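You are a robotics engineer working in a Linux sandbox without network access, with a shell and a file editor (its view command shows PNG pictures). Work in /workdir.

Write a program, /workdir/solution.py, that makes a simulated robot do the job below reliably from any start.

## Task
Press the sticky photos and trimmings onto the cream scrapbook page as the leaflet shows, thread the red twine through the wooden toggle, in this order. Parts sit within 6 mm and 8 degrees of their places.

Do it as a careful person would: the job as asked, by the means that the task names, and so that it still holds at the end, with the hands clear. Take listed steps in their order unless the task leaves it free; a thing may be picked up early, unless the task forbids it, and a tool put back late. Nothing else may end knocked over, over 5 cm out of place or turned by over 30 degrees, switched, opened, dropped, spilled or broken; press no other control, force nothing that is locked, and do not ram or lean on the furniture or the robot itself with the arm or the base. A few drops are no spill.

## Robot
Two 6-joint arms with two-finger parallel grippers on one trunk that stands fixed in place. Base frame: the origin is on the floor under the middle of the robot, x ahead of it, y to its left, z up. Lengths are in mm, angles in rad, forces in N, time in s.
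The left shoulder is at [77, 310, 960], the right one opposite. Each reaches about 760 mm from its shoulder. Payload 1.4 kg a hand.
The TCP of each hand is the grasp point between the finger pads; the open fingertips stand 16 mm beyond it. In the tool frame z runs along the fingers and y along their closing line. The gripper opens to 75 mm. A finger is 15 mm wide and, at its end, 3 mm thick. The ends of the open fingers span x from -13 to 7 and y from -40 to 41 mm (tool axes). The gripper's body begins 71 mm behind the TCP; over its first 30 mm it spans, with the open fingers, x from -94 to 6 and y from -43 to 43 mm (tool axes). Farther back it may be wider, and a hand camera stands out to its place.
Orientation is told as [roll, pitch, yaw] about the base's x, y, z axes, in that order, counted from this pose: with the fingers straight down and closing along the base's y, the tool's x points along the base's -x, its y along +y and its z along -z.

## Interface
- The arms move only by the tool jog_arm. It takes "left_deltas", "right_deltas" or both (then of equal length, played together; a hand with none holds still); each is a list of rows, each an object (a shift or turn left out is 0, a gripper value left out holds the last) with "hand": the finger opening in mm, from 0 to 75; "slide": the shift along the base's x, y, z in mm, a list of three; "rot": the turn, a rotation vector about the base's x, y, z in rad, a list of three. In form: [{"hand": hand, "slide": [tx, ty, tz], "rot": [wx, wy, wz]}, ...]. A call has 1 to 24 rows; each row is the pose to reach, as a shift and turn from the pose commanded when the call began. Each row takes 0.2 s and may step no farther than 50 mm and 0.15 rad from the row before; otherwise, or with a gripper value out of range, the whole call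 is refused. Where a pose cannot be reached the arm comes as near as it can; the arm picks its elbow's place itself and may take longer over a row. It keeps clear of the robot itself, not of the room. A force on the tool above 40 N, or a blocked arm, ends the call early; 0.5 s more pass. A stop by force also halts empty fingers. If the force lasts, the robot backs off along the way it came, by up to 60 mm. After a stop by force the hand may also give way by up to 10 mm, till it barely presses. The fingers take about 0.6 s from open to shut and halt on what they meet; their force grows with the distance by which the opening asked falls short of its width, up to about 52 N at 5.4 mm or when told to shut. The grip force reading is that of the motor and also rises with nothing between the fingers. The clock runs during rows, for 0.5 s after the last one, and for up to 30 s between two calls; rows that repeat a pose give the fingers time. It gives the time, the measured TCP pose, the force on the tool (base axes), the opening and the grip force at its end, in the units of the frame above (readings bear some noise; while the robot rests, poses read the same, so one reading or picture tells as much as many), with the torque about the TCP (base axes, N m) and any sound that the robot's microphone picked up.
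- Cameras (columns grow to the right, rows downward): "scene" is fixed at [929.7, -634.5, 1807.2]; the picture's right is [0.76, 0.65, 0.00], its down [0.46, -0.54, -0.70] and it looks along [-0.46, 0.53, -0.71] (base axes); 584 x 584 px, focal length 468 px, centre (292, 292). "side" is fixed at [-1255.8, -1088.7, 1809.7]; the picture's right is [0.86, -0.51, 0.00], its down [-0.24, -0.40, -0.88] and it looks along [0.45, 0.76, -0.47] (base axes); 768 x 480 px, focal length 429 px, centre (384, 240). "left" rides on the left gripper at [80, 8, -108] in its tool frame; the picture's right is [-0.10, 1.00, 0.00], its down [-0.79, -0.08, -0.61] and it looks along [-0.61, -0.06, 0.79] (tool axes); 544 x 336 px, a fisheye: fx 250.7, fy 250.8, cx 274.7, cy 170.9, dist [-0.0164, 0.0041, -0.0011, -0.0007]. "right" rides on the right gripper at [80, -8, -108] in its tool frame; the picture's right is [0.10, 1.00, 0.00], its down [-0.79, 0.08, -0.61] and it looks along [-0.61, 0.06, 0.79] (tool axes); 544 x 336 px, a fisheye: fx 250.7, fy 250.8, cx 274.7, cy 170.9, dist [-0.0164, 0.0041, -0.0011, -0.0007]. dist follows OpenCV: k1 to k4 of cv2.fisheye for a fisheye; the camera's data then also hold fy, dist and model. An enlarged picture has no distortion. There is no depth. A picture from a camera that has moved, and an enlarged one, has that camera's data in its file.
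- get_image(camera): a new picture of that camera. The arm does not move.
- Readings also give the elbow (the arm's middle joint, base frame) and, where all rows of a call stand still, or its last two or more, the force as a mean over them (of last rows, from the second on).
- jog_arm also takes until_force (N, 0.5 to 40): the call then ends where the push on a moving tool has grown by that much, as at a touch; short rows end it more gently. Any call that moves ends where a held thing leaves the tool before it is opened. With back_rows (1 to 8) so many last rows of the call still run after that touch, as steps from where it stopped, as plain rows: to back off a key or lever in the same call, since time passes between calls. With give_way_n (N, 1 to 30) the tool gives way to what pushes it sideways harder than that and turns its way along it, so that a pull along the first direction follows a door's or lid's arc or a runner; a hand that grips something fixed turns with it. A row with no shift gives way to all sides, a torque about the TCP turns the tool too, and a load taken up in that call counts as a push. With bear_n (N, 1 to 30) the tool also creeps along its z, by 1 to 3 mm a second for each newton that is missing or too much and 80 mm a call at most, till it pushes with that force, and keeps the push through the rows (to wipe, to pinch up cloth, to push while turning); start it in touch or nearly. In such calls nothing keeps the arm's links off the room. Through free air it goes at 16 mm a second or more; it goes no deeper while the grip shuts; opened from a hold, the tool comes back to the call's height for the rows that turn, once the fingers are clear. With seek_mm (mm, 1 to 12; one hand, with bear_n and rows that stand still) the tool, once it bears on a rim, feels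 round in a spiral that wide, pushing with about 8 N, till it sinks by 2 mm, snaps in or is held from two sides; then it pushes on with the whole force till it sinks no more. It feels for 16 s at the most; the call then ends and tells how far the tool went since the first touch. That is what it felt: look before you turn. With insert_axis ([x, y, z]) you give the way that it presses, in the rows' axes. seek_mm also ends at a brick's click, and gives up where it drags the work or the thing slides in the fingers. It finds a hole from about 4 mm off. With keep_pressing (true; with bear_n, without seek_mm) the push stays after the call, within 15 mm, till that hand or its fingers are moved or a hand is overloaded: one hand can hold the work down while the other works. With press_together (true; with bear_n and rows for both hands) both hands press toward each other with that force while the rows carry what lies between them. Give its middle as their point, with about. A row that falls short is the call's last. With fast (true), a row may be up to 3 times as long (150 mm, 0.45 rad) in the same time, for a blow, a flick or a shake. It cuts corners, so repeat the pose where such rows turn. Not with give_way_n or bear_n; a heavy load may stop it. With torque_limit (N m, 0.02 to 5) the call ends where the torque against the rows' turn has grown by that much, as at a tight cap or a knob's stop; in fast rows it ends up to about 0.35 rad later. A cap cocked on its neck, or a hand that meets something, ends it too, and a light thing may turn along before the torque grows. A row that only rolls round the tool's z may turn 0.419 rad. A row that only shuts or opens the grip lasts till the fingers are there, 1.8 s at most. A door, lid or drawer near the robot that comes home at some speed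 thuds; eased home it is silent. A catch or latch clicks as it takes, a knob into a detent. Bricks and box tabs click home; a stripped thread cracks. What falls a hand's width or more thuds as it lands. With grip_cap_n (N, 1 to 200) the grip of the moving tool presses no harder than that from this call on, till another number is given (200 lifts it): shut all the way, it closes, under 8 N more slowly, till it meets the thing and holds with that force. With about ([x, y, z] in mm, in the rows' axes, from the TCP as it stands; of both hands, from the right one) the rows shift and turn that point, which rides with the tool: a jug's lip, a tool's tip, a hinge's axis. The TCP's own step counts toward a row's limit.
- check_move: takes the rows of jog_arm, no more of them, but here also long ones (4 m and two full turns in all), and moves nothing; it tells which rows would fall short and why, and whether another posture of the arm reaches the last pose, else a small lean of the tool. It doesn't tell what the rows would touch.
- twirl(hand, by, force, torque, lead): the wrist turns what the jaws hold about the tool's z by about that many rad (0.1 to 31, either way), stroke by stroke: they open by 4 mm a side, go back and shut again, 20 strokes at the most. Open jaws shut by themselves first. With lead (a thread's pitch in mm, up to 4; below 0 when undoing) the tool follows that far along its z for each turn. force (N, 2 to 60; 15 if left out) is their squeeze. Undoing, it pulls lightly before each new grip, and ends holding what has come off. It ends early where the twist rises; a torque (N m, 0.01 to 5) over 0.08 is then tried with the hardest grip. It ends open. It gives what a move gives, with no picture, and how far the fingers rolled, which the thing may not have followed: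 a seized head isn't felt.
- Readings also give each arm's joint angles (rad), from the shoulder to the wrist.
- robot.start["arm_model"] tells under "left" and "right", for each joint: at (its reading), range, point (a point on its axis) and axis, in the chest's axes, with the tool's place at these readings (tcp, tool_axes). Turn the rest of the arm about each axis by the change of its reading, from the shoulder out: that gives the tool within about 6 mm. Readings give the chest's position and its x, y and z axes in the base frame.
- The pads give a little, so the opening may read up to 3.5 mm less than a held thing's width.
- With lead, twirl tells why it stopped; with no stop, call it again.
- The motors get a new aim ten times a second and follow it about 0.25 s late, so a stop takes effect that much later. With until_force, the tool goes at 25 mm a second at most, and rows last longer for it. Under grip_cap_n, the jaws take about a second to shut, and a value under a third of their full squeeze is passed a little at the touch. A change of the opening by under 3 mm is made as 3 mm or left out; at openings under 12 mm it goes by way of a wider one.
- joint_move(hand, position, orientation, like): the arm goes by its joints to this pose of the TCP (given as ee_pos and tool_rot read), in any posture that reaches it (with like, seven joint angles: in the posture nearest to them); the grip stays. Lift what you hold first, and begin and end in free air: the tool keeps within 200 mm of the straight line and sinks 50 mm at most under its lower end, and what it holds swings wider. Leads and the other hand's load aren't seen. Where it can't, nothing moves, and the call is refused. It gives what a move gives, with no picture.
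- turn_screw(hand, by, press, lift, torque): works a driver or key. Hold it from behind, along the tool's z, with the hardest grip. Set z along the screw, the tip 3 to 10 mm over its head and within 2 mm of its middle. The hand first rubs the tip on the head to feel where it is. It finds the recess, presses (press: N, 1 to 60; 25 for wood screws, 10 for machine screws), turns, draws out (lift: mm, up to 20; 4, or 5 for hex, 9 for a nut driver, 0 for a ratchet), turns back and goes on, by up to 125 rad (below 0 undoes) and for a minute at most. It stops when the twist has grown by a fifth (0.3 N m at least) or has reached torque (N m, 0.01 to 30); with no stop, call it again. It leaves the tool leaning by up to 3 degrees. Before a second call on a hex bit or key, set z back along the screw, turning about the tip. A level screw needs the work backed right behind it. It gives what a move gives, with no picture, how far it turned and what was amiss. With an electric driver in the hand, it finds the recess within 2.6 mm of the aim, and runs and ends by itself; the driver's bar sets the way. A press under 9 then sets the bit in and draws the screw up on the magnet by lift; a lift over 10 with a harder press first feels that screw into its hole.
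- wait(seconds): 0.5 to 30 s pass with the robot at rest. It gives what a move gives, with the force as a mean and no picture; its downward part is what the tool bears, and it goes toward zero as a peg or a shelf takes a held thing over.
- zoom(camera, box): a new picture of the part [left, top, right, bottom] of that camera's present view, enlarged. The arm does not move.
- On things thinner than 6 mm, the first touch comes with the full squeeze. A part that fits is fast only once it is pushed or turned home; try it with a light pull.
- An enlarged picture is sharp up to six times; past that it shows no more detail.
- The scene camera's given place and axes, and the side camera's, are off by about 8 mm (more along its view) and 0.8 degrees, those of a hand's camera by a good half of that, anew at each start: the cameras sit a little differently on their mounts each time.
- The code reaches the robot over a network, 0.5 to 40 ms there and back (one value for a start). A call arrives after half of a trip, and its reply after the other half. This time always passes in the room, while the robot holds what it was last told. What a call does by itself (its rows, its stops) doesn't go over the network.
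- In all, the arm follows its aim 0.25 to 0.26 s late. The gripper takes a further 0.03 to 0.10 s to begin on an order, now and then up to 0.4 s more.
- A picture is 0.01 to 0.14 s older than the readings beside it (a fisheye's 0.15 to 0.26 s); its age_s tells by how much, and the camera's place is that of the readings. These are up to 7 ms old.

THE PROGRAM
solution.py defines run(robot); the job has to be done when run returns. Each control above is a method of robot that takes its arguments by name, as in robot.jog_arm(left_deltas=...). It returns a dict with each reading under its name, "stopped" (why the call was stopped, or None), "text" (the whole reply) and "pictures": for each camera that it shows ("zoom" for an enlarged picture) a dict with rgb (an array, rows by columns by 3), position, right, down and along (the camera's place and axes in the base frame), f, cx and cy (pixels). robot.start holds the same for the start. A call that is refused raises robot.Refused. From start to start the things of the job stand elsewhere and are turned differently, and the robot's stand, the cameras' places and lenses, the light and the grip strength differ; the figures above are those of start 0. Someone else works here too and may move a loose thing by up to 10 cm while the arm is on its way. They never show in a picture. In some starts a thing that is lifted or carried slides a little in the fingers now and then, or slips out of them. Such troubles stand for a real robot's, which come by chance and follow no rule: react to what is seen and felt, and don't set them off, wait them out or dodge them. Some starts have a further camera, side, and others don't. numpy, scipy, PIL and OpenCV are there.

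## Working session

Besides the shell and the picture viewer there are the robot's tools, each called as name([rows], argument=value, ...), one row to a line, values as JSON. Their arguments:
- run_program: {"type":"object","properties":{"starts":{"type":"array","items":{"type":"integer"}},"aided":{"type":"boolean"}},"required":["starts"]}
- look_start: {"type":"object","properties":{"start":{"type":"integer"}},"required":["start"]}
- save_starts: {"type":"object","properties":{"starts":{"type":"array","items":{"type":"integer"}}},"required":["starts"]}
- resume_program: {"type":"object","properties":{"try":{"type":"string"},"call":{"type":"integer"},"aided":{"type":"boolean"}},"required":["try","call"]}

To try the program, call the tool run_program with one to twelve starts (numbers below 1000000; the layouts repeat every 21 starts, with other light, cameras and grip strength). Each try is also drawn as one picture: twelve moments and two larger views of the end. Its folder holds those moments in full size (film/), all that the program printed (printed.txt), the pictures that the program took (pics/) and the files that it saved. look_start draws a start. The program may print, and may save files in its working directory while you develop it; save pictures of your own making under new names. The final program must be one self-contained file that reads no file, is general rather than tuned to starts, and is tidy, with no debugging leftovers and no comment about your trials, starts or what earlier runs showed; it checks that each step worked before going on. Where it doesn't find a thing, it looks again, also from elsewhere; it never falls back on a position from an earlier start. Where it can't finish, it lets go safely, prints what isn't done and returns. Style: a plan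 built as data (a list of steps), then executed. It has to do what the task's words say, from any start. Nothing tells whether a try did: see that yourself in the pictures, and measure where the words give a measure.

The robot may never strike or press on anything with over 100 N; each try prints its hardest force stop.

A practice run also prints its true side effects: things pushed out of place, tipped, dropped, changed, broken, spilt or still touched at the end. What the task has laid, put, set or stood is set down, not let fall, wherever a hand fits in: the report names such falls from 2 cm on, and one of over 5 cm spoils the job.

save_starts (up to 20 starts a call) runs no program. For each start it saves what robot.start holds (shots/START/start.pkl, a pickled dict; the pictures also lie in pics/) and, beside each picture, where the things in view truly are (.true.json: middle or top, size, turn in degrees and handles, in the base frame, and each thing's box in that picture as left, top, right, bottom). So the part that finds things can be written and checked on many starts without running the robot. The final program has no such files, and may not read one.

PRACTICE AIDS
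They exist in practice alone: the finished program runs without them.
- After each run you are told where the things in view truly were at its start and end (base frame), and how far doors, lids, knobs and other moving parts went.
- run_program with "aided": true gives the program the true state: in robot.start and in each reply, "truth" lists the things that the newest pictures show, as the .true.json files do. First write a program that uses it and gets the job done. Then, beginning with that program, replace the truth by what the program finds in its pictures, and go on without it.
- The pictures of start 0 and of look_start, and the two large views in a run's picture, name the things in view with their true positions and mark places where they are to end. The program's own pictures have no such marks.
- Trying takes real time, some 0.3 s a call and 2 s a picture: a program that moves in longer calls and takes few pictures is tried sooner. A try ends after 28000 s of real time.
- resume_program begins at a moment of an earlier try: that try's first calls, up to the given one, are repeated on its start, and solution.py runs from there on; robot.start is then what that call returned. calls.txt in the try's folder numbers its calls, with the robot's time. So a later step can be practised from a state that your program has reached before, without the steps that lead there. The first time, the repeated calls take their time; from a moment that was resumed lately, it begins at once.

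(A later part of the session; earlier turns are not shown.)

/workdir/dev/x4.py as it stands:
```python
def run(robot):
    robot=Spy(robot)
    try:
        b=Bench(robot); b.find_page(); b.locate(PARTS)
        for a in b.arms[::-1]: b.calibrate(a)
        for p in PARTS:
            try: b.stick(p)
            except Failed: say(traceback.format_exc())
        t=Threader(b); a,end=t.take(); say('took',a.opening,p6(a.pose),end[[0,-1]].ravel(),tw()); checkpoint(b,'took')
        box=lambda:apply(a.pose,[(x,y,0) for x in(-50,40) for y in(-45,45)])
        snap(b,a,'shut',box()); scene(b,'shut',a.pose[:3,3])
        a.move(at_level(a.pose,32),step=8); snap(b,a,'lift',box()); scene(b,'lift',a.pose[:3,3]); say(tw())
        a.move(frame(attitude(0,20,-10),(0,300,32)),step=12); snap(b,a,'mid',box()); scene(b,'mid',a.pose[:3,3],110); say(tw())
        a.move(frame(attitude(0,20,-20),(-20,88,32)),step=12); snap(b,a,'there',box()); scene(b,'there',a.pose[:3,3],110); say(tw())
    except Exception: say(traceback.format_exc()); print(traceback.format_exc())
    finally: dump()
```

run_program(starts=[4,5], aided=true)

```text
start 4: the program ran to its end; ended at 39 s after 28 calls; force stops 0; side effects: none; picture: runs/024_start4/film.png
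truly, at the start (base frame, mm): big wheel photo middle [595.0, 95.0, 766.0], turned -90.0 degrees; pier photo middle [595.0, -335.0, 766.0], turned -90.0 degrees; lighthouse photo middle [595.0, 190.0, 766.0], turned -90.0 degrees; title banner middle [500.0, 150.0, 766.0], turned -90.0 degrees; journaling tag middle [405.0, -420.0, 766.0], turned -90.0 degrees; fair ticket middle [610.0, -430.0, 766.0], turned -90.0 degrees; pink heart middle [534.0, -425.0, 766.0], turned -90.0 degrees; yellow star middle [492.0, -335.0, 766.0], turned -90.0 degrees; stitched green button middle [405.0, -325.0, 766.0], turned -90.0 degrees; stitched blue button middle [420.0, 190.0, 766.0], turned -90.0 degrees; wooden toggle middle [420.0, 100.0, 772.0], turned -90.0 degrees; red twine middle [612.0, 362.0, 745.0]; scrapbook page middle [495.0, -120.0, 755.0], turned -90.0 degrees; black project board middle [495.0, -120.0, 751.0], turned -90.0 degrees
truly, at the end (base frame, mm): big wheel photo middle [595.0, 95.0, 766.0], turned -90.0 degrees; pier photo middle [595.0, -335.0, 766.0], turned -90.0 degrees; lighthouse photo middle [595.0, 190.0, 766.0], turned -90.0 degrees; title banner middle [500.0, 150.0, 766.0], turned -90.0 degrees; journaling tag middle [405.0, -420.0, 766.0], turned -90.0 degrees; fair ticket middle [610.0, -430.0, 766.0], turned -90.0 degrees; pink heart middle [534.0, -425.0, 766.0], turned -90.0 degrees; yellow star middle [492.0, -335.0, 766.0], turned -90.0 degrees; stitched green button middle [405.0, -325.0, 766.0], turned -90.0 degrees; stitched blue button middle [420.0, 190.0, 766.0], turned -90.0 degrees; wooden toggle middle [420.0, 100.0, 772.0], turned -90.0 degrees; red twine middle [612.0, 362.0, 745.0]; scrapbook page middle [495.0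, -120.0, 755.0], turned -90.0 degrees; black project board middle [495.0, -120.0, 751.0], turned -90.0 degrees; page leaflet middle [855.0, -76.0, 873.0], turned -109.0 degrees
Traceback (most recent call last):
  File "solution.py", line 1425, in run
    for a in b.arms[::-1]: b.calibrate(a)
                           ~~~~~~~~~~~^^^
  File "solution.py", line 1375, in g
    r=f(*a,**k); after(r,*a,**k); return r
  File "solution.py", line 1122, in calibrate
    raise Failed(f"the {arm.side} hand's camera does not make out the page")
<run_path>.Failed: the left hand's camera does not make out the page

start 5: the program ran to its end; ended at 765 s after 705 calls; force stops 0; side effects: none; picture: runs/024_start5/film.png
truly, at the start (base frame, mm): big wheel photo middle [545.0, 145.0, 766.0], turned -90.0 degrees; pier photo middle [545.0, -285.0, 766.0], turned -90.0 degrees; lighthouse photo middle [545.0, 240.0, 766.0], turned -90.0 degrees; title banner middle [450.0, 200.0, 766.0], turned -90.0 degrees; journaling tag middle [355.0, -370.0, 766.0], turned -90.0 degrees; fair ticket middle [560.0, -380.0, 766.0], turned -90.0 degrees; pink heart middle [484.0, -375.0, 766.0], turned -90.0 degrees; yellow star middle [442.0, -285.0, 766.0], turned -90.0 degrees; stitched green button middle [355.0, -275.0, 766.0], turned -90.0 degrees; stitched blue button middle [370.0, 240.0, 766.0], turned -90.0 degrees; wooden toggle middle [370.0, 150.0, 772.0], turned -90.0 degrees; red twine middle [562.0, 412.0, 745.0]; scrapbook page middle [445.0, -70.0, 755.0], turned -90.0 degrees; black project board middle [445.0, -70.0, 751.0], turned -90.0 degrees
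truly, at the end (base frame, mm): big wheel photo middle [460.0, 21.0, 760.0], turned -84.0 degrees; pier photo middle [469.0, -70.0, 759.0], turned -90.0 degrees; lighthouse photo middle [460.0, -164.0, 759.0], turned -96.0 degrees; title banner middle [550.0, -72.0, 759.0], turned -90.0 degrees; journaling tag middle [362.0, -158.0, 759.0], turned -98.0 degrees; fair ticket middle [382.0, -71.0, 759.0], turned -98.0 degrees; pink heart middle [551.0, 46.0, 759.0], turned -78.0 degrees; yellow star middle [553.0, -187.0, 759.0], turned -90.0 degrees; stitched green button middle [332.0, -72.0, 760.0], turned -90.0 degrees; stitched blue button middle [261.0, 430.0, 744.0], turned -87.0 degrees; wooden toggle middle [363.0, 17.0, 766.0], turned -90.0 degrees; red twine middle [562.0, 412.0, 745.0]; yellow t-shirt middle [490.0, -836.0, 768.0], its own corners (two of the hem, then the upper outer ends) [[427.0, -818.0, 742.0], [456.0, -905.0, 742.0], [486.0, -932.0, 741.0], [446.0, -754.0, 741.0]], the middle of its top edge [590.0, -857.0, 742.0], 20% lying open
Traceback (most recent call last):
  File "solution.py", line 1429, in run
    t=Threader(b); a,end=t.take(); say('took',a.opening,p6(a.pose),end[[0,-1]].ravel(),tw()); checkpoint(b,'took')
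                         ~~~~~~^^
  File "solution.py", line 1326, in take
    arm, line = self.find()
                ~~~~~~~~~^^
  File "solution.py", line 1305, in find
    raise Failed("the twine was not found")
<run_path>.Failed: the twine was not found
```

```bash
cd /workdir; cat runs/024_start4/trace.txt | cut -c1-200; echo; grep -v "spot\|rest\|held" runs/024_start5/trace.txt | cut -c1-200 | head -150
```

```text
   5     4   spot lighthouse photo 1.81 [100.2 311.    7.8   0.1   2.2]
   5     4   spot big wheel photo 1.82 [100.2 215.6   8.1  -0.    0.1]
   5     4   spot pink heart 0.92 [129.9 294.    7.7 133.7   0.1]
   5     4   spot title banner 1.92 [  5.1 270.3   8.   -0.    0.2]
   5     4   spot wooden toggle 1.64 [-75.  218.8   7.7   0.6   0.6]
   5     4   spot blue button 1.80 [-75.1 310.5   7.8  -4.    0.1]
   6     4   spot pier photo 1.85 [ 100.1 -215.1    8.4    0.     0. ]
   6     4   spot fair ticket 1.94 [ 114.9 -310.1    8.2   -0.     0. ]
   6     4   spot journaling tag 1.95 [ -90.3 -299.8    8.3   -0.1    0.1]
   6     4   spot yellow star 1.86 [  -5.3 -214.9    8.1   -0.1    0. ]
   6     4   spot pink heart 1.83 [  39.2 -305.1    8.2   -0.1    0.1]
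   6     4   spot green button 1.84 [ -90.  -205.     7.8    0.     0. ]
  16    25 calibrated right [-73.8  -4.5 114.6] [ 3.2 -3. ]
  28    39 NOT LOCATED left [-64.9  94.8 111.  -42.7  12.9]
  28    39   look left [61.3 62.  62.8 30.1 65.6 54.8] [-64.9  94.8 111.  -42.7  12.9]
  28    39 Traceback (most recent call last):
  File "solution.py", line 1425, in run
    for a in b.arms[::-1]: b.calibrate(a)
                           ~~~~~~~~~~~^^^
  File "solution.py", line 1375, in g
    r=f(*a,**k); after(r,*a,**k); return r
  File "solution.py", line 1122, in calibrate
    raise Failed(f"the {arm.side} hand's camera does not make out the page")
<run_path>.Failed: the left hand's camera does not make out the page


  21    31 calibrated right [-74.1  -9.9 120.6] [1.8 0.8]
  32    44 calibrated left [-80.5  11.5 126.7] [-0.5  3.2]
  32    44 route lighthouse photo left hand [0.3 0.  1.4 0.  5. ] to [-85.  75.   2.   0.   0.] lean 0
  35    48   look left [ 92.9  92.9  24.4  28.1 107.1 162.3] [103.5 303.5  42.1  -0.3   4.3]
  43    58   pick True open 53.6 miss [-1.7  1.  -1.5]
  59    73   set True open 62.4
  63    76 route lighthouse photo right hand [0. 0. 1. 0. 0.] to [ 14. -92.   2.  -6.   0.] lean 0
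  79    97   pick True open 53.6 miss [-0.8 -0.8  0.3]
 102   119   set True open 62.2
 120   137   push True right [ 16.4 -93.9   8.1  18.5   0.4] F [ 2.5  0.7 15.8]
 124   140 DONE lighthouse photo off [ 1.9 -0.8  0.1  0.2  0.1] true [ 2. -1.  3.  0.  0.]
 124   140 route pier photo right hand [0.3 0.  1.4 0.  5. ] to [22.  0.  2.  0.  0.] lean 0
 136   152   pick True open 53.6 miss [-0.2 -0.2 -1. ]
 155   170   set True open 62.4
 168   184   push True right [26.3  1.5  7.5 29.   0.5] F [ 0.9  0.7 13.7]
 172   187 DONE pier photo off [1.8 1.3 0.1 0.  0.1] true [2. 0. 3. 0. 0.]
 172   187 route big wheel photo left hand [ 0.5  0.   1.9  0.  10. ] to [14. 92.  2.  6.  0.] lean 0
 186   206   pick True open 53.6 miss [ 0.3 -0.1  0.1]
 204   222   set True open 62.4
 208   225 route big wheel photo left hand [0. 0. 1. 0. 0.] to [14. 92.  2.  6.  0.] lean 0
 220   237   pick True open 53.6 miss [ 0.9 -0.2  0.3]
 245   258   set True open 62.4
 261   275   push True left [13.4 91.9  6.3 14.   0.4] F [ 2.4 -1.6 16.8]
 265   278 DONE big wheel photo off [ 0.9 -0.   0.3  0.   0. ] true [ 1.  0.  4. -0.  0.]
 265   278 route fair ticket right hand [ 0.  0.  1. 90.  0.] to [-62.  -2.   2.  -8.   0.] lean 0
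 276   294   pick True open 27.6 miss [ 0.4 -0.2 -3.8]
 291   309   set True open 36.8
 302   322   push True right [-64.   -0.4   8.1  35.3   0.4] F [-0.1  0.5 14.2]
 306   324 DONE fair ticket off [-0.6  2.1  0.1  0.2  0. ] true [-1.  1.  3.  0.  0.]
 306   324 route journaling tag right hand [ 0.  2.  1. 90.  0.] to [-84. -88.   2.  -8.   0.] lean 0
 315   335   pick True open 41.6 miss [ 0.2 -0.2 -1.2]
 328   347   set True open 50.8
 331   350   look right [83.3 83.  84.7 80.5 89.4 91.9] [-87.8 -85.   42.8  81.9   0.7]
 332   350 route journaling tag right hand [ 0.  2.  1. 90.  0.] to [-84. -88.   2.  -8.   0.] lean 0
 341   359   pick True open 41.6 miss [-0.1 -0.4 -0.1]
 345   362   look right [80.3 80.3 80.2 78.4 88.4 87.2] [-84.1 -85.1  20.5  82.2   0.5]
 349   365   look right [88.5 88.6 88.  88.9 91.6 92.8] [-83.8 -84.8   8.6  82.2   0.2]
 356   371   set True open 50.8
 368   385   push True right [-82.6 -88.5   8.9  24.4   0.5] F [ 0.3  0.3 14.1]
 372   387 DONE journaling tag off [1.  0.9 0.1 0.7 0. ] true [1. 0. 3. 0. 0.]
 372   387 route yellow star right hand [ 1.2 -2.1  1.9 18.  10. ] to [ 106. -116.    2.    0.    0.] lean 0
 382   398   pick True open 44.4 miss [ 0.1 -0.4 -0.7]
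 403   418   set True open 53.6
 415   431   push True right [ 109.2 -114.6    7.4   12.4    9.6] F [ 0.1  0.2 15.3]
 419   434 DONE yellow star off [ 0.1  0.1  0.1 -0.   0.1] true [2. 0. 3. 0. 0.]
 419   434 route pink heart right hand [ 8.7  0.   3.9  0.  35. ] to [106. 116.   2.  12.   0.] lean 0
 430   446   pick True open 40.8 miss [ 1.5 -0.6  1.4]
 445   462   set True open 49.8
 460   482   push True left [109.9 115.    6.3 -27.8  20. ] F [-0.4  0.2 16.6]
 472   494   push True left [110.4 114.7   6.2 -28.2  19.5] F [-1.3  0.8 15.9]
 485   507   push True left [108.5 114.8   5.6 -28.1  19.1] F [-0.7  0.6 16.4]
 489   510 Traceback (most recent call last):
  File "solution.py", line 1427, in run
    try: b.stick(p)
         ~~~~~~~^^^
  File "solution.py", line 1375, in g
    r=f(*a,**k); after(r,*a,**k); return r
  File "solution.py", line 1264, in stick
    raise Failed(f"the {part.name} does not stay in its place")
<run_path>.Failed: the pink heart does not stay in its place

 489   510 route title banner left hand [  0.   -1.5   3.5 -90.   30. ] to [106.   0.   2.   0.   0.] lean 10
 500   524   pick True open 33.2 miss [ 0.   0.5 -0.6]
 540   564   set True open 42.2
 544   568   look left [100.2 100.2 123.4 107.3 103.3  98.5] [104.1  -2.1  37.8 -96.1  31.5]
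 558   588   push True right [110.    0.2   7.8  24.6  19.9] F [ 0.7  0.1 17.6]
 563   592 DONE title banner off [-0.3 -0.7 -0.  -0.5  0. ] true [-1. -2.  3.  0.  0.]
 563   592 route wooden toggle left hand [0. 0. 6. 0. 0.] to [-80.  88.   2.   0.   0.] lean 0
 568   599   pick False open 54.2 miss [-3.5 11.4 24.9]
 568   599 route wooden toggle left hand [0. 0. 6. 0. 0.] to [-80.  88.   2.   0.   0.] lean 0
 577   609   pick True open 39.2 miss [-1.   0.3 -0.5]
 593   623   set True open 48.4
 604   635   push True left [-83.   88.1  20.1 -43.6   0.5] F [ 0.8 -0.6 14.7]
 608   637 DONE wooden toggle off [-1.  -1.1 -0.   0.3  0. ] true [-2. -1. 10.  0.  0.]
 608   637 route blue button left hand [ 1.5  0.   3.5  0.  30. ] to [ -86.4 -104.8    9.    -4.     0. ] lean 0
 624   655   pick True open 22.8 miss [-0.6  0.5 -1.2]
 629   663 Traceback (most recent call last):
  File "solution.py", line 1427, in run
    try: b.stick(p)
         ~~~~~~~^^^
  File "solution.py", line 1375, in g
    r=f(*a,**k); after(r,*a,**k); return r
  File "solution.py", line 1260, in stick
    self.place(part)
    ~~~~~~~~~~^^^^^^
  File "solution.py", line 1233, in place
    delivered = self.set_down(part, carry)
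  File "solution.py", line 1375, in g
    r=f(*a,**k); after(r,*a,**k); return r
  File "solution.py", line 1208, in set_down
    arm.move(shifted(aim, (height or 3) * UP), step=10, within=1.5)
    ~~~~~~~~^^^^^^^^^^^^^^^^^^^^^^^^^^^^^^^^^^^^^^^^^^^^^^^^^^^^^^^
  File "solution.py", line 900, in move
    complete = self.follow(self.line(pose, step), opening, learn)
                           ~~~~~~~~~^^^^^^^^^^^^
  File "solution.py", line 895, in line
    raise Failed(f"the way is out of the {self.side} arm's reach")
<run_path>.Failed: the way is out of the left arm's reach

 629   663 route green button right hand [0. 0. 1. 0. 0.] to [-112.    0.    2.    0.    0.] lean 0
 640   678   pick True open 26.8 miss [-1.2 -0.5 -1.3]
 653   691   set True open 35.8
 665   703   push True right [-112.3   -2.2    8.9   39.5    0.3] F [ 1.3  1.2 14.3]
 670   707 DONE green button off [-0.8 -1.3  0.  -0.2  0. ] true [-1. -2.  4.  0.  0.]
 672   710   whole 22 [137.3 449.1   5.  155.3 438.9   5. ]
 673   710   whole 0 
 674   710   whole 0 
 677   714   whole 0 
 682   723   whole 249 [548.1 158.4   5.  300.  158.2   5. ]
 685   729   look right [99.3 99.3 61.5 56.1 66.7 65.4] [ -26.9 -303.4  161.2  -11.2    0.4]
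 685   729   whole 0 
 690   738   whole 11 [133.6 -78.2   5.  143.  -79.1   5. ]
 694   747   whole 40 [-149.2   64.8    7.  -143.7   28.     7. ]
 698   755   whole 258 [556.5 222.6   7.  300.  222.5   7. ]
 701   760   whole 0 
 705   764   whole 0 
 705   764 Traceback (most recent call last):
  File "solution.py", line 1429, in run
    t=Threader(b); a,end=t.take(); say('took',a.opening,p6(a.pose),end[[0,-1]].ravel(),tw()); checkpoint(b,'took')
                         ~~~~~~^^
  File "solution.py", line 1326, in take
    arm, line = self.find()
                ~~~~~~~~~^^
  File "solution.py", line 1305, in find
    raise Failed("the twine was not found")
<run_path>.Failed: the twine was not found
```

View /workdir/runs/024_start5/film.png

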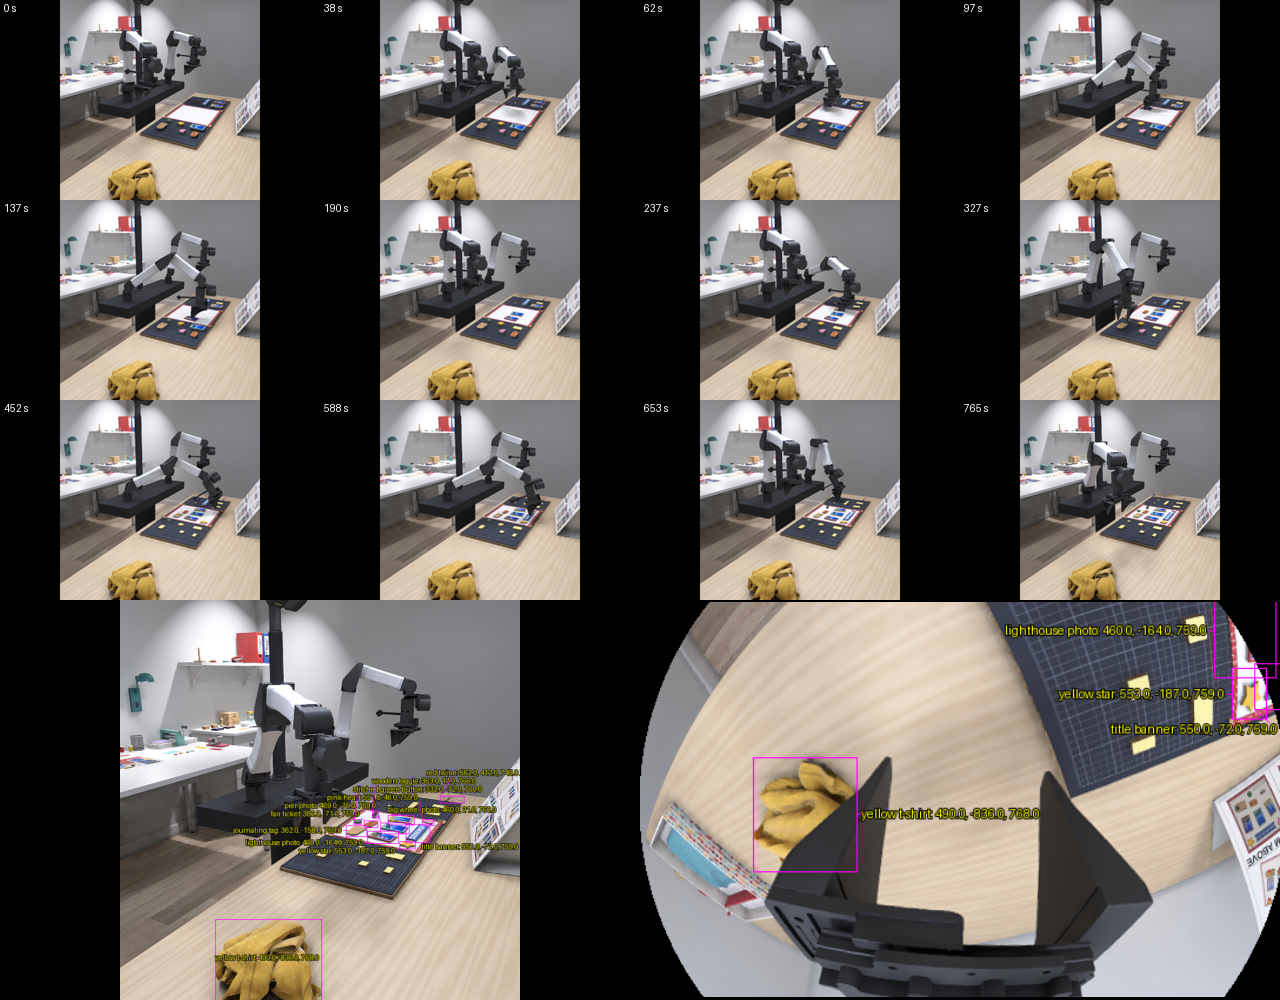

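```bash
cd /workdir && wc -l src/*.py dev/spy.py dev/x4.py && cat src/a_geom.py src/b_kit.py
```

```text
  111 src/a_geom.py
  110 src/b_kit.py
  222 src/c_view.py
  115 src/d_parts.py
   82 src/d_twine.py
  308 src/e_arm.py
  114 src/f_plan.py
  202 src/g_job.py
   72 src/h_twine.py
   84 dev/spy.py
   16 dev/x4.py
 1436 total
"""Builds the seaside scrapbook page and threads the twine through its toggle.

Lengths are in mm. Unless said otherwise, poses are 4 x 4 matrices in the board frame: its origin is
on the mat under the middle of the page, x toward the page's top, y to its left, z up. The printed
lines of the page and the mat tell a hand's camera where it is in that frame.
"""
from dataclasses import dataclass
from itertools import islice
from operator import itemgetter

import cv2
import numpy as np
from numpy.linalg import inv, norm
from scipy.signal import savgol_filter
from scipy.spatial.transform import Rotation


class Failed(Exception):
    """A step did not work."""


# ---------------------------------------------------------------- geometry

UP = np.array([0.0, 0.0, 1.0])


def turn(vector):
    return cv2.Rodrigues(np.asarray(vector, float))[0]


def frame(rotation=np.eye(3), point=(0, 0, 0)):
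    pose = np.eye(4)
    pose[:3, :3], pose[:3, 3] = rotation, point
    return pose


def attitude(yaw=0.0, pitch=0.0, roll=0.0):
    """Degrees; a positive pitch lifts the x axis, so that fingers reach forward."""
    yaw, pitch, roll = np.radians([yaw, pitch, roll])
    return turn([0, 0, yaw]) @ turn([0, -pitch, 0]) @ turn([roll, 0, 0])


def lying(x, y, z=0.0, yaw=0.0):
    return frame(attitude(yaw), (x, y, z))


def heading(pose):
    return np.degrees(np.arctan2(pose[1, 0], pose[0, 0]))


def slope(pose):
    return np.degrees(np.arccos(np.clip(pose[2, 2], -1, 1)))


def wrap(angle, period=360.0):
    return (angle + period / 2) % period - period / 2


def apply(pose, points):
    return np.asarray(points, float) @ pose[:3, :3].T + pose[:3, 3]


def shifted(pose, shift):
    return frame(pose[:3, :3], pose[:3, 3] + shift)


def at_level(pose, z):
    return shifted(pose, (z - pose[2, 3]) * UP)


def nudged(pose, change):
    return frame(turn(change[3:]) @ pose[:3, :3], pose[:3, 3] + change[:3])


def gap(to, since):
    """The shift and the turn (a rotation vector) that take one pose to another."""
    rotation = Rotation.from_matrix(to[:3, :3] @ since[:3, :3].T)
    return np.r_[to[:3, 3] - since[:3, 3], rotation.as_rotvec()]


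def unit(vectors):
    return vectors / np.maximum(norm(vectors, axis=-1, keepdims=True), 1e-9)


def angle_about(axis, since, to):
    return np.arctan2(axis @ np.cross(since, to), since @ to - (axis @ since) * (axis @ to))


def at_height(points, z):
    return np.c_[points, np.full(len(points), float(z))]


def rectangle(half_x, half_y):
    return np.array([(1, 1), (1, -1), (-1, -1), (-1, 1)]) * [float(half_x), half_y]


def circle(radius, corners=24):
    angle = -np.arange(corners) * 2 * np.pi / corners
    return radius * np.c_[np.cos(angle), np.sin(angle)]


def along(outline, step):
    """Evenly spread points on a clockwise polygon, and the outward normals there."""
    points, normals = [], []
    for a, b in zip(outline, np.roll(outline, -1, 0)):
        count = max(1, int(norm(b - a) / step))
        points.append(a + (np.arange(count)[:, None] + 0.5) / count * (b - a))
        normals.append(np.tile(unit(b - a)[::-1] * [-1, 1], (count, 1)))
    return np.vstack(points), np.vstack(normals)


# ---------------------------------------------------------------- the kit and its leaflet

PAGE_Z, TABLE_Z, REST_Z = 2.0, -14.0, 8.0    # tops of the page, the table and the parts' blocks
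PAGE_HALF, MAT_HALF = (138.7, 142.4), (163.0, 418.0)
MAT_COLOUR = np.array([-0.04, 0.12])
HOLE = np.array([0.0, 0.0, 12.0])            # the middle of the toggle's hole, which runs along its x


@dataclass(frozen=True, eq=False)
class Part:
    name: str
    outline: np.ndarray    # seen from above
    colour: tuple          # of its rim: log(red / green) and log(blue / green), the page being (0, 0)
    period: float          # the turn after which its outline looks the same
    place: tuple           # x, y, z and yaw of its underside, as the leaflet shows
    holds: tuple           # x, y, yaw and width of each way to pinch it, the best first
    height: float = 7.0
    pinch: float = 1.0     # how far above its underside the fingers end
    profile: tuple = ()    # seen along x, if it stands upright
    stitched: bool = False    # round, so that only its cross stitch shows how it is turned

    @property
    def target(self):
        return lying(*self.place)

    @property
    def turn_doubt(self):
        """How many degrees a fit to its outline may turn it."""
        return 0.1 if self.stitched else 8.0

    def body(self):
        """Its coloured body as a prism: the prism's frame in the part's, its outline and half its depth."""
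        if self.profile:
            return frame(attitude(pitch=90), HOLE), np.array(self.profile, float), self.outline[0, 0]
        return lying(0, 0, self.height - 1.5), self.outline, 1.5

    def corners(self, pose, margin=0.0):
        outline = self.outline + margin * unit(self.outline)
        return apply(pose, np.vstack([at_height(outline, 0), at_height(outline, self.height)]))


def heart_outline():
    t = -np.arange(28) * 2 * np.pi / 28
    height = 2 + 13 * np.cos(t) - 5 * np.cos(2 * t) - 2 * np.cos(3 * t) - np.cos(4 * t)
    return 1.3 * np.c_[height, 16 * np.sin(t) ** 3]


def photo(name, colour, place):
    return Part(name, rectangle(41, 27), colour, 180, place, tuple((x, 0, 0, 54) for x in (0, -15, 15)))


def button(name, radius, colour, place):
    holds = tuple((0, 0, yaw, 2 * radius) for yaw in (0, 25, -25, 50, -50, 90, -90))
    return Part(name, circle(radius), colour, 90, place, holds, stitched=True)


LIGHTHOUSE = photo("lighthouse photo", (0.85, 0.05), (14, -92, PAGE_Z, -6))
PIER = photo("pier photo", (-0.55, 0.1), (22, 0, PAGE_Z, 0))
WHEEL = photo("big wheel photo", (0.28, -0.8), (14, 92, PAGE_Z, 6))
TICKET = Part("fair ticket",
              np.array([(14, 22), (14, -22), (9, -27), (-9, -27), (-14, -22), (-14, 22), (-9, 27), (9, 27.0)]),
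              (0.6, -0.5), 180, (-62, -2, PAGE_Z, -8), ((0, 0, 0, 54), (0, 0, 90, 28), (0, 0, -90, 28)))
TAG = Part("journaling tag", np.array([(21, 38), (21, -26), (10.5, -38), (-10.5, -38), (-21, -26), (-21, 38)]),
           (0.2, -0.31), 360, (-84, -88, PAGE_Z, -8), ((0, 2, 90, 42), (0, 2, -90, 42)))
STAR = Part("yellow star", circle(1, 10) * np.tile([25, 14], 5)[:, None], (0.17, -0.75), 72, (106, -116, PAGE_Z, 0),
            ((0.7, -2.3, 18, 45), (0.7, 2.3, -18, 45), (-1.9, 1.4, 54, 45), (-1.9, -1.4, -54, 45)))
HEART = Part("pink heart", heart_outline(), (0.4, 0.17), 360, (106, 116, PAGE_Z, 12), ((7, 0, 0, 41.6),))
BANNER = Part("title banner", np.array([(17, 78), (17, -78), (0, -70), (-17, -78), (-17, 78), (0, 70.0)]),
              (-0.34, 0.43), 180, (106, 0, PAGE_Z, 0), tuple((0, y, yaw, 34) for y in (0, -25, 25) for yaw in (90, -90)))
TOGGLE = Part("wooden toggle", rectangle(3.7, 20), (0.3, -0.13), 180, (-80, 88, PAGE_Z, 0), ((0, 0, 0, 40),), 20, 6,
              ((8, 10), (8, -10), (4.7, -20), (-4.7, -20), (-8, -10), (-8, 10), (-4.7, 20), (4.7, 20)))
BLUE = button("blue button", 12, (-0.42, 0.48), (-86.4, -104.8, PAGE_Z + 7, -4))
GREEN = button("green button", 14, (-0.44, -0.42), (-112, 0, PAGE_Z, 0))
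PARTS = (LIGHTHOUSE, PIER, WHEEL, TICKET, TAG, STAR, HEART, BANNER, TOGGLE, BLUE, GREEN)
TOGGLE_PAD = rectangle(8, 13)
TWINE_HUE, TWINE_RADIUS = (1.0, 0.4), 1.5

DARK_LINE, LIGHT_LINE, EDGE = range(3)


def printed_marks():
    """Rows of point, normal, kind and rank; the lower the rank, the harder a mark is to mistake."""
    rows = []

    def add(points, normals, z, kind, rank):
        normals = np.broadcast_to(normals, points.shape)
        rows.append(np.c_[at_height(points, z), at_height(normals, 0), np.tile([kind, rank], (len(points), 1))])

    for part in PARTS:
        x, y, z, yaw = part.place
        if z == PAGE_Z:
            points, normals = along(TOGGLE_PAD if part is TOGGLE else part.outline, 4)
            spin = attitude(yaw)[:2, :2].T
            add((points + 1.2 * normals) @ spin + (x, y), normals @ spin, PAGE_Z, DARK_LINE, 1)
    points, normals = along(rectangle(*PAGE_HALF), 5)
    add(points, -normals, PAGE_Z, EDGE, 0)
    points, normals = along(rectangle(*MAT_HALF), 8)
    beside = np.abs(points[:, 1]) > 165
    add(points[beside], normals[beside], 0, EDGE, 0)
    for side in (1, -1):
        for x in range(-150, 151, 10):
            add(np.array([(x, side * y) for y in range(165, 400, 10)]), (1, 0), 0, LIGHT_LINE, 1 + bool(x % 50))
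        for y in range(170, 401, 10):
            add(np.array([(x, side * y) for x in range(-145, 150, 10)]), (0, 1), 0, LIGHT_LINE, 1 + bool(y % 50))
    return np.vstack(rows)


MARKS = printed_marks()
```

```bash
cd /workdir && cat src/c_view.py
```

```text
# ---------------------------------------------------------------- pictures

def sample(image, pixels):
    flat = pixels.reshape(len(pixels), -1, 2).astype(np.float32)
    values = cv2.remap(image, flat, None, cv2.INTER_LINEAR, borderMode=cv2.BORDER_REPLICATE)
    return values.reshape(pixels.shape[:-1] + image.shape[2:])


def chroma(rgb):
    logs = np.log(rgb + 8.0)
    return logs[..., ::2] - logs[..., 1:2]


class View:
    """A picture with its lens, and the camera's pose in the board frame once that is known."""

    def __init__(self, picture):
        self.lens, self.rgb = picture, picture["rgb"]
        self.fisheye = picture.get("model") == "fisheye"
        left, _, right = np.linalg.svd(np.array([picture["right"], picture["down"], picture["along"]]).T)
        self.told = frame(left @ right, picture["position"])
        self.pose = self.told
        self.hidden = np.zeros(self.rgb.shape[:2], np.uint8)
        self.smooth = cv2.GaussianBlur(self.rgb.astype(np.float32), (0, 0), 0.7)
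        self.grey = np.log(self.smooth[..., 1] + 12)
        self.tint, self.located = np.zeros(2), False

    def pixels(self, points, pose=None):
        pose = self.pose if pose is None else pose
        ray, lens = (np.asarray(points, float) - pose[:3, 3]) @ pose[:3, :3], self.lens
        if self.fisheye:
            radius = np.maximum(np.hypot(ray[..., 0], ray[..., 1]), 1e-9)
            angle = np.arctan2(radius, ray[..., 2])
            scale = angle * np.polyval([*lens["dist"][::-1], 1], angle ** 2) / radius
            scale = np.where(angle < 1.02, scale, 1e2)
        else:
            scale = 1 / np.maximum(ray[..., 2], 1e-2)
        focal = np.array([lens["f"], lens.get("fy", lens["f"])])
        return ray[..., :2] * scale[..., None] * focal + (lens["cx"], lens["cy"])

    def rays(self, pixels):
        """Directions, in the camera's axes, of pixels of a picture without distortion."""
        plane = (np.atleast_2d(pixels) - (self.lens["cx"], self.lens["cy"])) / self.lens["f"]
        return unit(at_height(plane, 1))

    def clear(self, pixels, margin=3):
        """Which pixels lie in the picture and are not hidden."""
        size = np.array(self.rgb.shape[1::-1])
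        inside = ((pixels > margin) & (pixels < size - 1 - margin)).all(-1)
        index = np.clip(pixels, 0, size - 1).astype(int)
        return inside & (self.hidden[index[..., 1], index[..., 0]] == 0)

    def hide(self, points):
        corners = np.clip(self.pixels(points), -9000, 9000).astype(np.int32)
        cv2.fillConvexPoly(self.hidden, cv2.convexHull(corners), 1)

    def box(self, points):
        """A square part of the picture around some points, for zoom."""
        pixels, size = self.pixels(points), np.array(self.rgb.shape[1::-1])
        half = np.clip(np.ptp(pixels, axis=0).max() / 2, 24, size.min() / 2 - 1)
        middle = np.clip((pixels.min(0) + pixels.max(0)) / 2, half, size - half)
        return [int(v) for v in (*(middle - half), *(middle + half))]

    def measure_tint(self):
        """Reads the colour cast off the mat and the page, if enough of them shows."""
        points = np.mgrid[-130:131:10, -405:406:10, 0:1].reshape(3, -1).T
        points = points[(np.abs(np.abs(points[:, 1]) - 150) > 15) & self.clear(self.pixels(points))]
        if len(points) > 200:
            rgb = sample(self.smooth, self.pixels(points))
            casts = (chroma(rgb) - np.outer(np.abs(points[:, 1]) > 150, MAT_COLOUR))[rgb.max(1) < 245]
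            casts = casts[norm(casts - self.tint, axis=1) < 0.35]
            if len(casts) > 150:
                self.tint = np.median(casts, axis=0)

    def likeness(self, colour):
        """How much each pixel looks like a colour, from 0 to 1, in light or in shade."""
        seen, hue = chroma(self.smooth) - self.tint, unit(np.array(colour))
        strength, off = seen @ hue / norm(colour), seen @ (hue[1], -hue[0])
        enough = np.clip(np.minimum((strength - 0.3) / 0.35, 3 - strength), 0, 1)
        return (enough * np.exp(-(off / (0.06 + 0.3 * strength.clip(0) * norm(colour))) ** 4)).astype(np.float32)

    def across(self, points, normals, pose=None):
        """Pixels of points on lines, with the lines' normals and tangents there, and pixels per mm."""
        pixels = self.pixels(points, pose)
        tangent = unit(self.pixels(points + 0.5 * normals[1], pose) - pixels)
        normal = tangent[:, ::-1] * [-1, 1]
        scale = 2 * ((self.pixels(points + 0.5 * normals[0], pose) - pixels) * normal).sum(1)
        return pixels, normal * np.sign(scale)[:, None], tangent, np.abs(scale)


def profiles(image, pixels, normal, tangent, offsets):
    """The image across lines, averaged over a short stretch along them."""
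    grid = offsets[:, None, None] * normal[:, None, None] + np.arange(-3, 4, 1.5)[:, None] * tangent[:, None, None]
    return sample(image, pixels[:, None, None] + grid).mean(2)


def peak(strength, shape, offsets, reach):
    """For each row, the offset within reach of the greatest strength (refined on shape) and that strength."""
    rows = np.arange(len(strength))
    best = 1 + np.where(np.abs(offsets) <= reach[:, None], strength, -1e9)[:, 1:-1].argmax(1)
    before, here, after = (shape[rows, best + k] for k in (-1, 0, 1))
    return offsets[best] + np.clip((before - after) / 2 / np.minimum(before - 2 * here + after, -1e-6), -1, 1), best


def fit_to_lines(project, pose, guess, firmness, found, normal, weight, reach):
    """Moves a pose till the points that it projects meet the lines found; a robust least squares fit."""
    steps = np.diag([0.1] * 3 + [0.001] * 3)
    for tolerance in np.geomspace(max(1, reach / 2), max(0.6, reach / 16), 6):
        pixels = project(pose)
        miss = ((found - pixels) * normal).sum(1)
        slopes = np.stack([((project(nudged(pose, s)) - pixels) * normal).sum(1) / s.sum() for s in steps], 1)
        slopes[np.abs(slopes).max(1) > 1e5] = 0
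        trust = weight / (1 + (miss / tolerance) ** 2) ** 2 / (2 * tolerance) ** 2
        information = slopes.T @ (slopes * trust[:, None])
        pull = slopes.T @ (trust * miss) - firmness @ gap(pose, guess)
        pose = nudged(pose, np.linalg.solve(information + firmness, pull))
    return pose, information, miss


def fit_camera(view, pose, guess, spread, stages):
    """Fits the camera's pose to the printed marks, stage by stage (rank of marks, search in pixels).

    Returns a score that falls if the fit has slipped by a square of the grid, the number of marks met,
    the pose, and what the picture tells of it (an information matrix).
    """
    score, met, information = 0.0, 0, np.zeros((6, 6))
    width = 2 if view.lens["f"] < 400 else 3
    for rank, reach in stages:
        marks = MARKS[MARKS[:, 7] <= rank]
        marks = marks[view.clear(view.pixels(marks[:, :3], pose), 4)]
        pixels, normal, tangent, scale = view.across(marks[:, :3], (marks[:, 3:6], np.cross(marks[:, 3:6], UP)), pose)
        sharp = (scale < 50) & (scale > np.array([0.12, 0.35, 0.7])[marks[:, 7].astype(int)])
        marks, pixels, normal, tangent, scale = (a[sharp] for a in (marks, pixels, normal, tangent, scale))
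        if len(marks) < 8:
            continue
        offsets = np.arange(-reach - width - 1, reach + width + 2)
        grey = profiles(view.grey, pixels, normal, tangent, offsets)
        before, here, after = grey[:, :-2 * width], grey[:, width:-width], grey[:, 2 * width:]
        kind = marks[:, 6:7].astype(int)
        contrast = np.choose(kind, [np.minimum(before, after) - here, here - np.maximum(before, after),
                                    (after - before) / 4])
        shape = np.choose(kind, [before + after - 2 * here, 2 * here - before - after, np.exp(after) - np.exp(before)])
        limit = np.where(marks[:, 7] == 2, np.minimum(reach, 4 * scale), reach)
        offset, best = peak(np.where(kind == EDGE, shape, contrast), shape, offsets[width:-width], limit)
        kind, contrast = kind[:, 0], contrast[np.arange(len(best)), best]
        seen = contrast > np.array([0.02, 0.04, 0.06])[kind]
        pose, information, miss = fit_to_lines(lambda p: view.pixels(marks[:, :3], p), pose, guess, inv(spread),
                                               pixels + offset[:, None] * normal, normal,
                                               seen * np.where(kind == EDGE, 0.5, 1), reach)
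        good, grid = seen & (np.abs(miss) < 1.2), kind == LIGHT_LINE
        bold, fine = (contrast[grid & (marks[:, 7] == r) & (scale > 0.7)].clip(0, 0.6) for r in (1, 2))
        met = good.sum()
        score = good[~grid].sum() / ((~grid).sum() + 10) + 0.5 * good.mean()
        score += 3 * (bold.sum() - len(bold) * fine.sum() / max(len(fine), 1)) / (len(bold) + 30)
    return score, met, pose, information


def top_view(view, image, plane, half, step):
    """An image laid onto a plane (rows along its x, columns along its y), what of it is in sight, and where."""
    x, y = (np.arange(-h, h + step, step) for h in np.broadcast_to(half, 2))
    grid = apply(plane, np.stack(np.broadcast_arrays(x[:, None], y[None], 0), -1))
    pixels = view.pixels(grid)
    return sample(image, pixels), view.clear(pixels), grid


def search_board(view):
    """The board's rough pose in the base frame, from a picture of a fixed camera, or None."""
    def features(rgb):
        rgb = np.log(cv2.GaussianBlur(rgb.astype(np.float32), (0, 0), 1) + 15)
        return np.dstack([rgb[..., 1], 1.5 * (rgb[..., 0] - rgb[..., 1])])

    step, best = 6.0, (0.6, None)
    ahead = np.arange(-35, 36) * step
    grid = np.stack(np.meshgrid(ahead[3:-3], ahead, indexing="ij"), -1)
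    patterns = {}
    for yaw in range(-40, 41, 5):
        x, y = np.abs(grid @ attitude(yaw)[:2, :2]).transpose(2, 0, 1)
        layers = [(x < 139) & (y < 142), (x < 152) & (y < 152), x < 164]
        colours = [(205, 200, 190), (160, 65, 70), (52, 54, 64)]
        patterns[yaw] = features(np.select([m[..., None] for m in layers], colours, (180, 155, 120)))
    for z in range(600, 901, 20):
        rgb, in_sight, grid = top_view(view, view.rgb, lying(520, 0, z), (480, 680), step)
        seen = features(np.where(in_sight[..., None], rgb, 120))
        for yaw, pattern in patterns.items():
            _, score, _, (column, row) = cv2.minMaxLoc(cv2.matchTemplate(seen, pattern, cv2.TM_CCOEFF_NORMED))
            if score > best[0]:
                x, y, _ = grid[row + pattern.shape[0] // 2, column + pattern.shape[1] // 2]
                best = score, lying(x, y, z, yaw)
    return best[1]


def fit_board(view, board):
    """Refines the board's pose in the base frame on a picture of a fixed camera; None if it does not fit."""
    view.pose = inv(board) @ view.told
    lever = np.eye(6)
    lever[:3, 3:] = np.cross(np.eye(3), view.pose[:3, 3]).T
    spread = lever @ np.diag(np.square([30, 30, 30, 0.02, 0.02, 0.1])) @ lever.T
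    score, _, view.pose, _ = fit_camera(view, view.pose, view.pose, spread,
                                        ((0, 30), (0, 14), (0, 8), (1, 6), (1, 4), (2, 2)))
    board = view.told @ inv(view.pose)
    return lying(*board[:3, 3], heading(board)) if score > 0.6 else None


def fingertip_ray(view, expected):
    """The direction, in the camera's axes, of a dark fingertip near a pixel, against the page."""
    half = int(0.085 * view.lens["f"])
    left, top = np.maximum(expected.astype(int) - half, 0)
    patch = view.rgb[top:int(expected[1]) + half, left:int(expected[0]) + half, 1]
    patch = cv2.resize(cv2.GaussianBlur(patch.astype(np.float32), (0, 0), 1), None, fx=4, fy=4)
    dark, light = np.percentile(patch, (2, 70))
    size = int(view.lens["f"] / 60) * 2 + 1
    finger = cv2.morphologyEx((patch < (dark + light) / 2).astype(np.uint8), cv2.MORPH_OPEN,
                              cv2.getStructuringElement(cv2.MORPH_ELLIPSE, (size, size)))
    count, labels, stats, _ = cv2.connectedComponentsWithStats(finger)
    if count < 2 or light < 2 * dark:
        raise Failed("a fingertip does not show against the page")
    finger = labels == 1 + stats[1:, cv2.CC_STAT_AREA].argmax()
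    row = np.flatnonzero(finger.any(1))[0]
    column = np.flatnonzero(finger[min(row + size // 3, len(finger) - 1)]).mean()
    return view.rays([left + (column - 1.5) / 4, top + (row - 2) / 4])[0]
```

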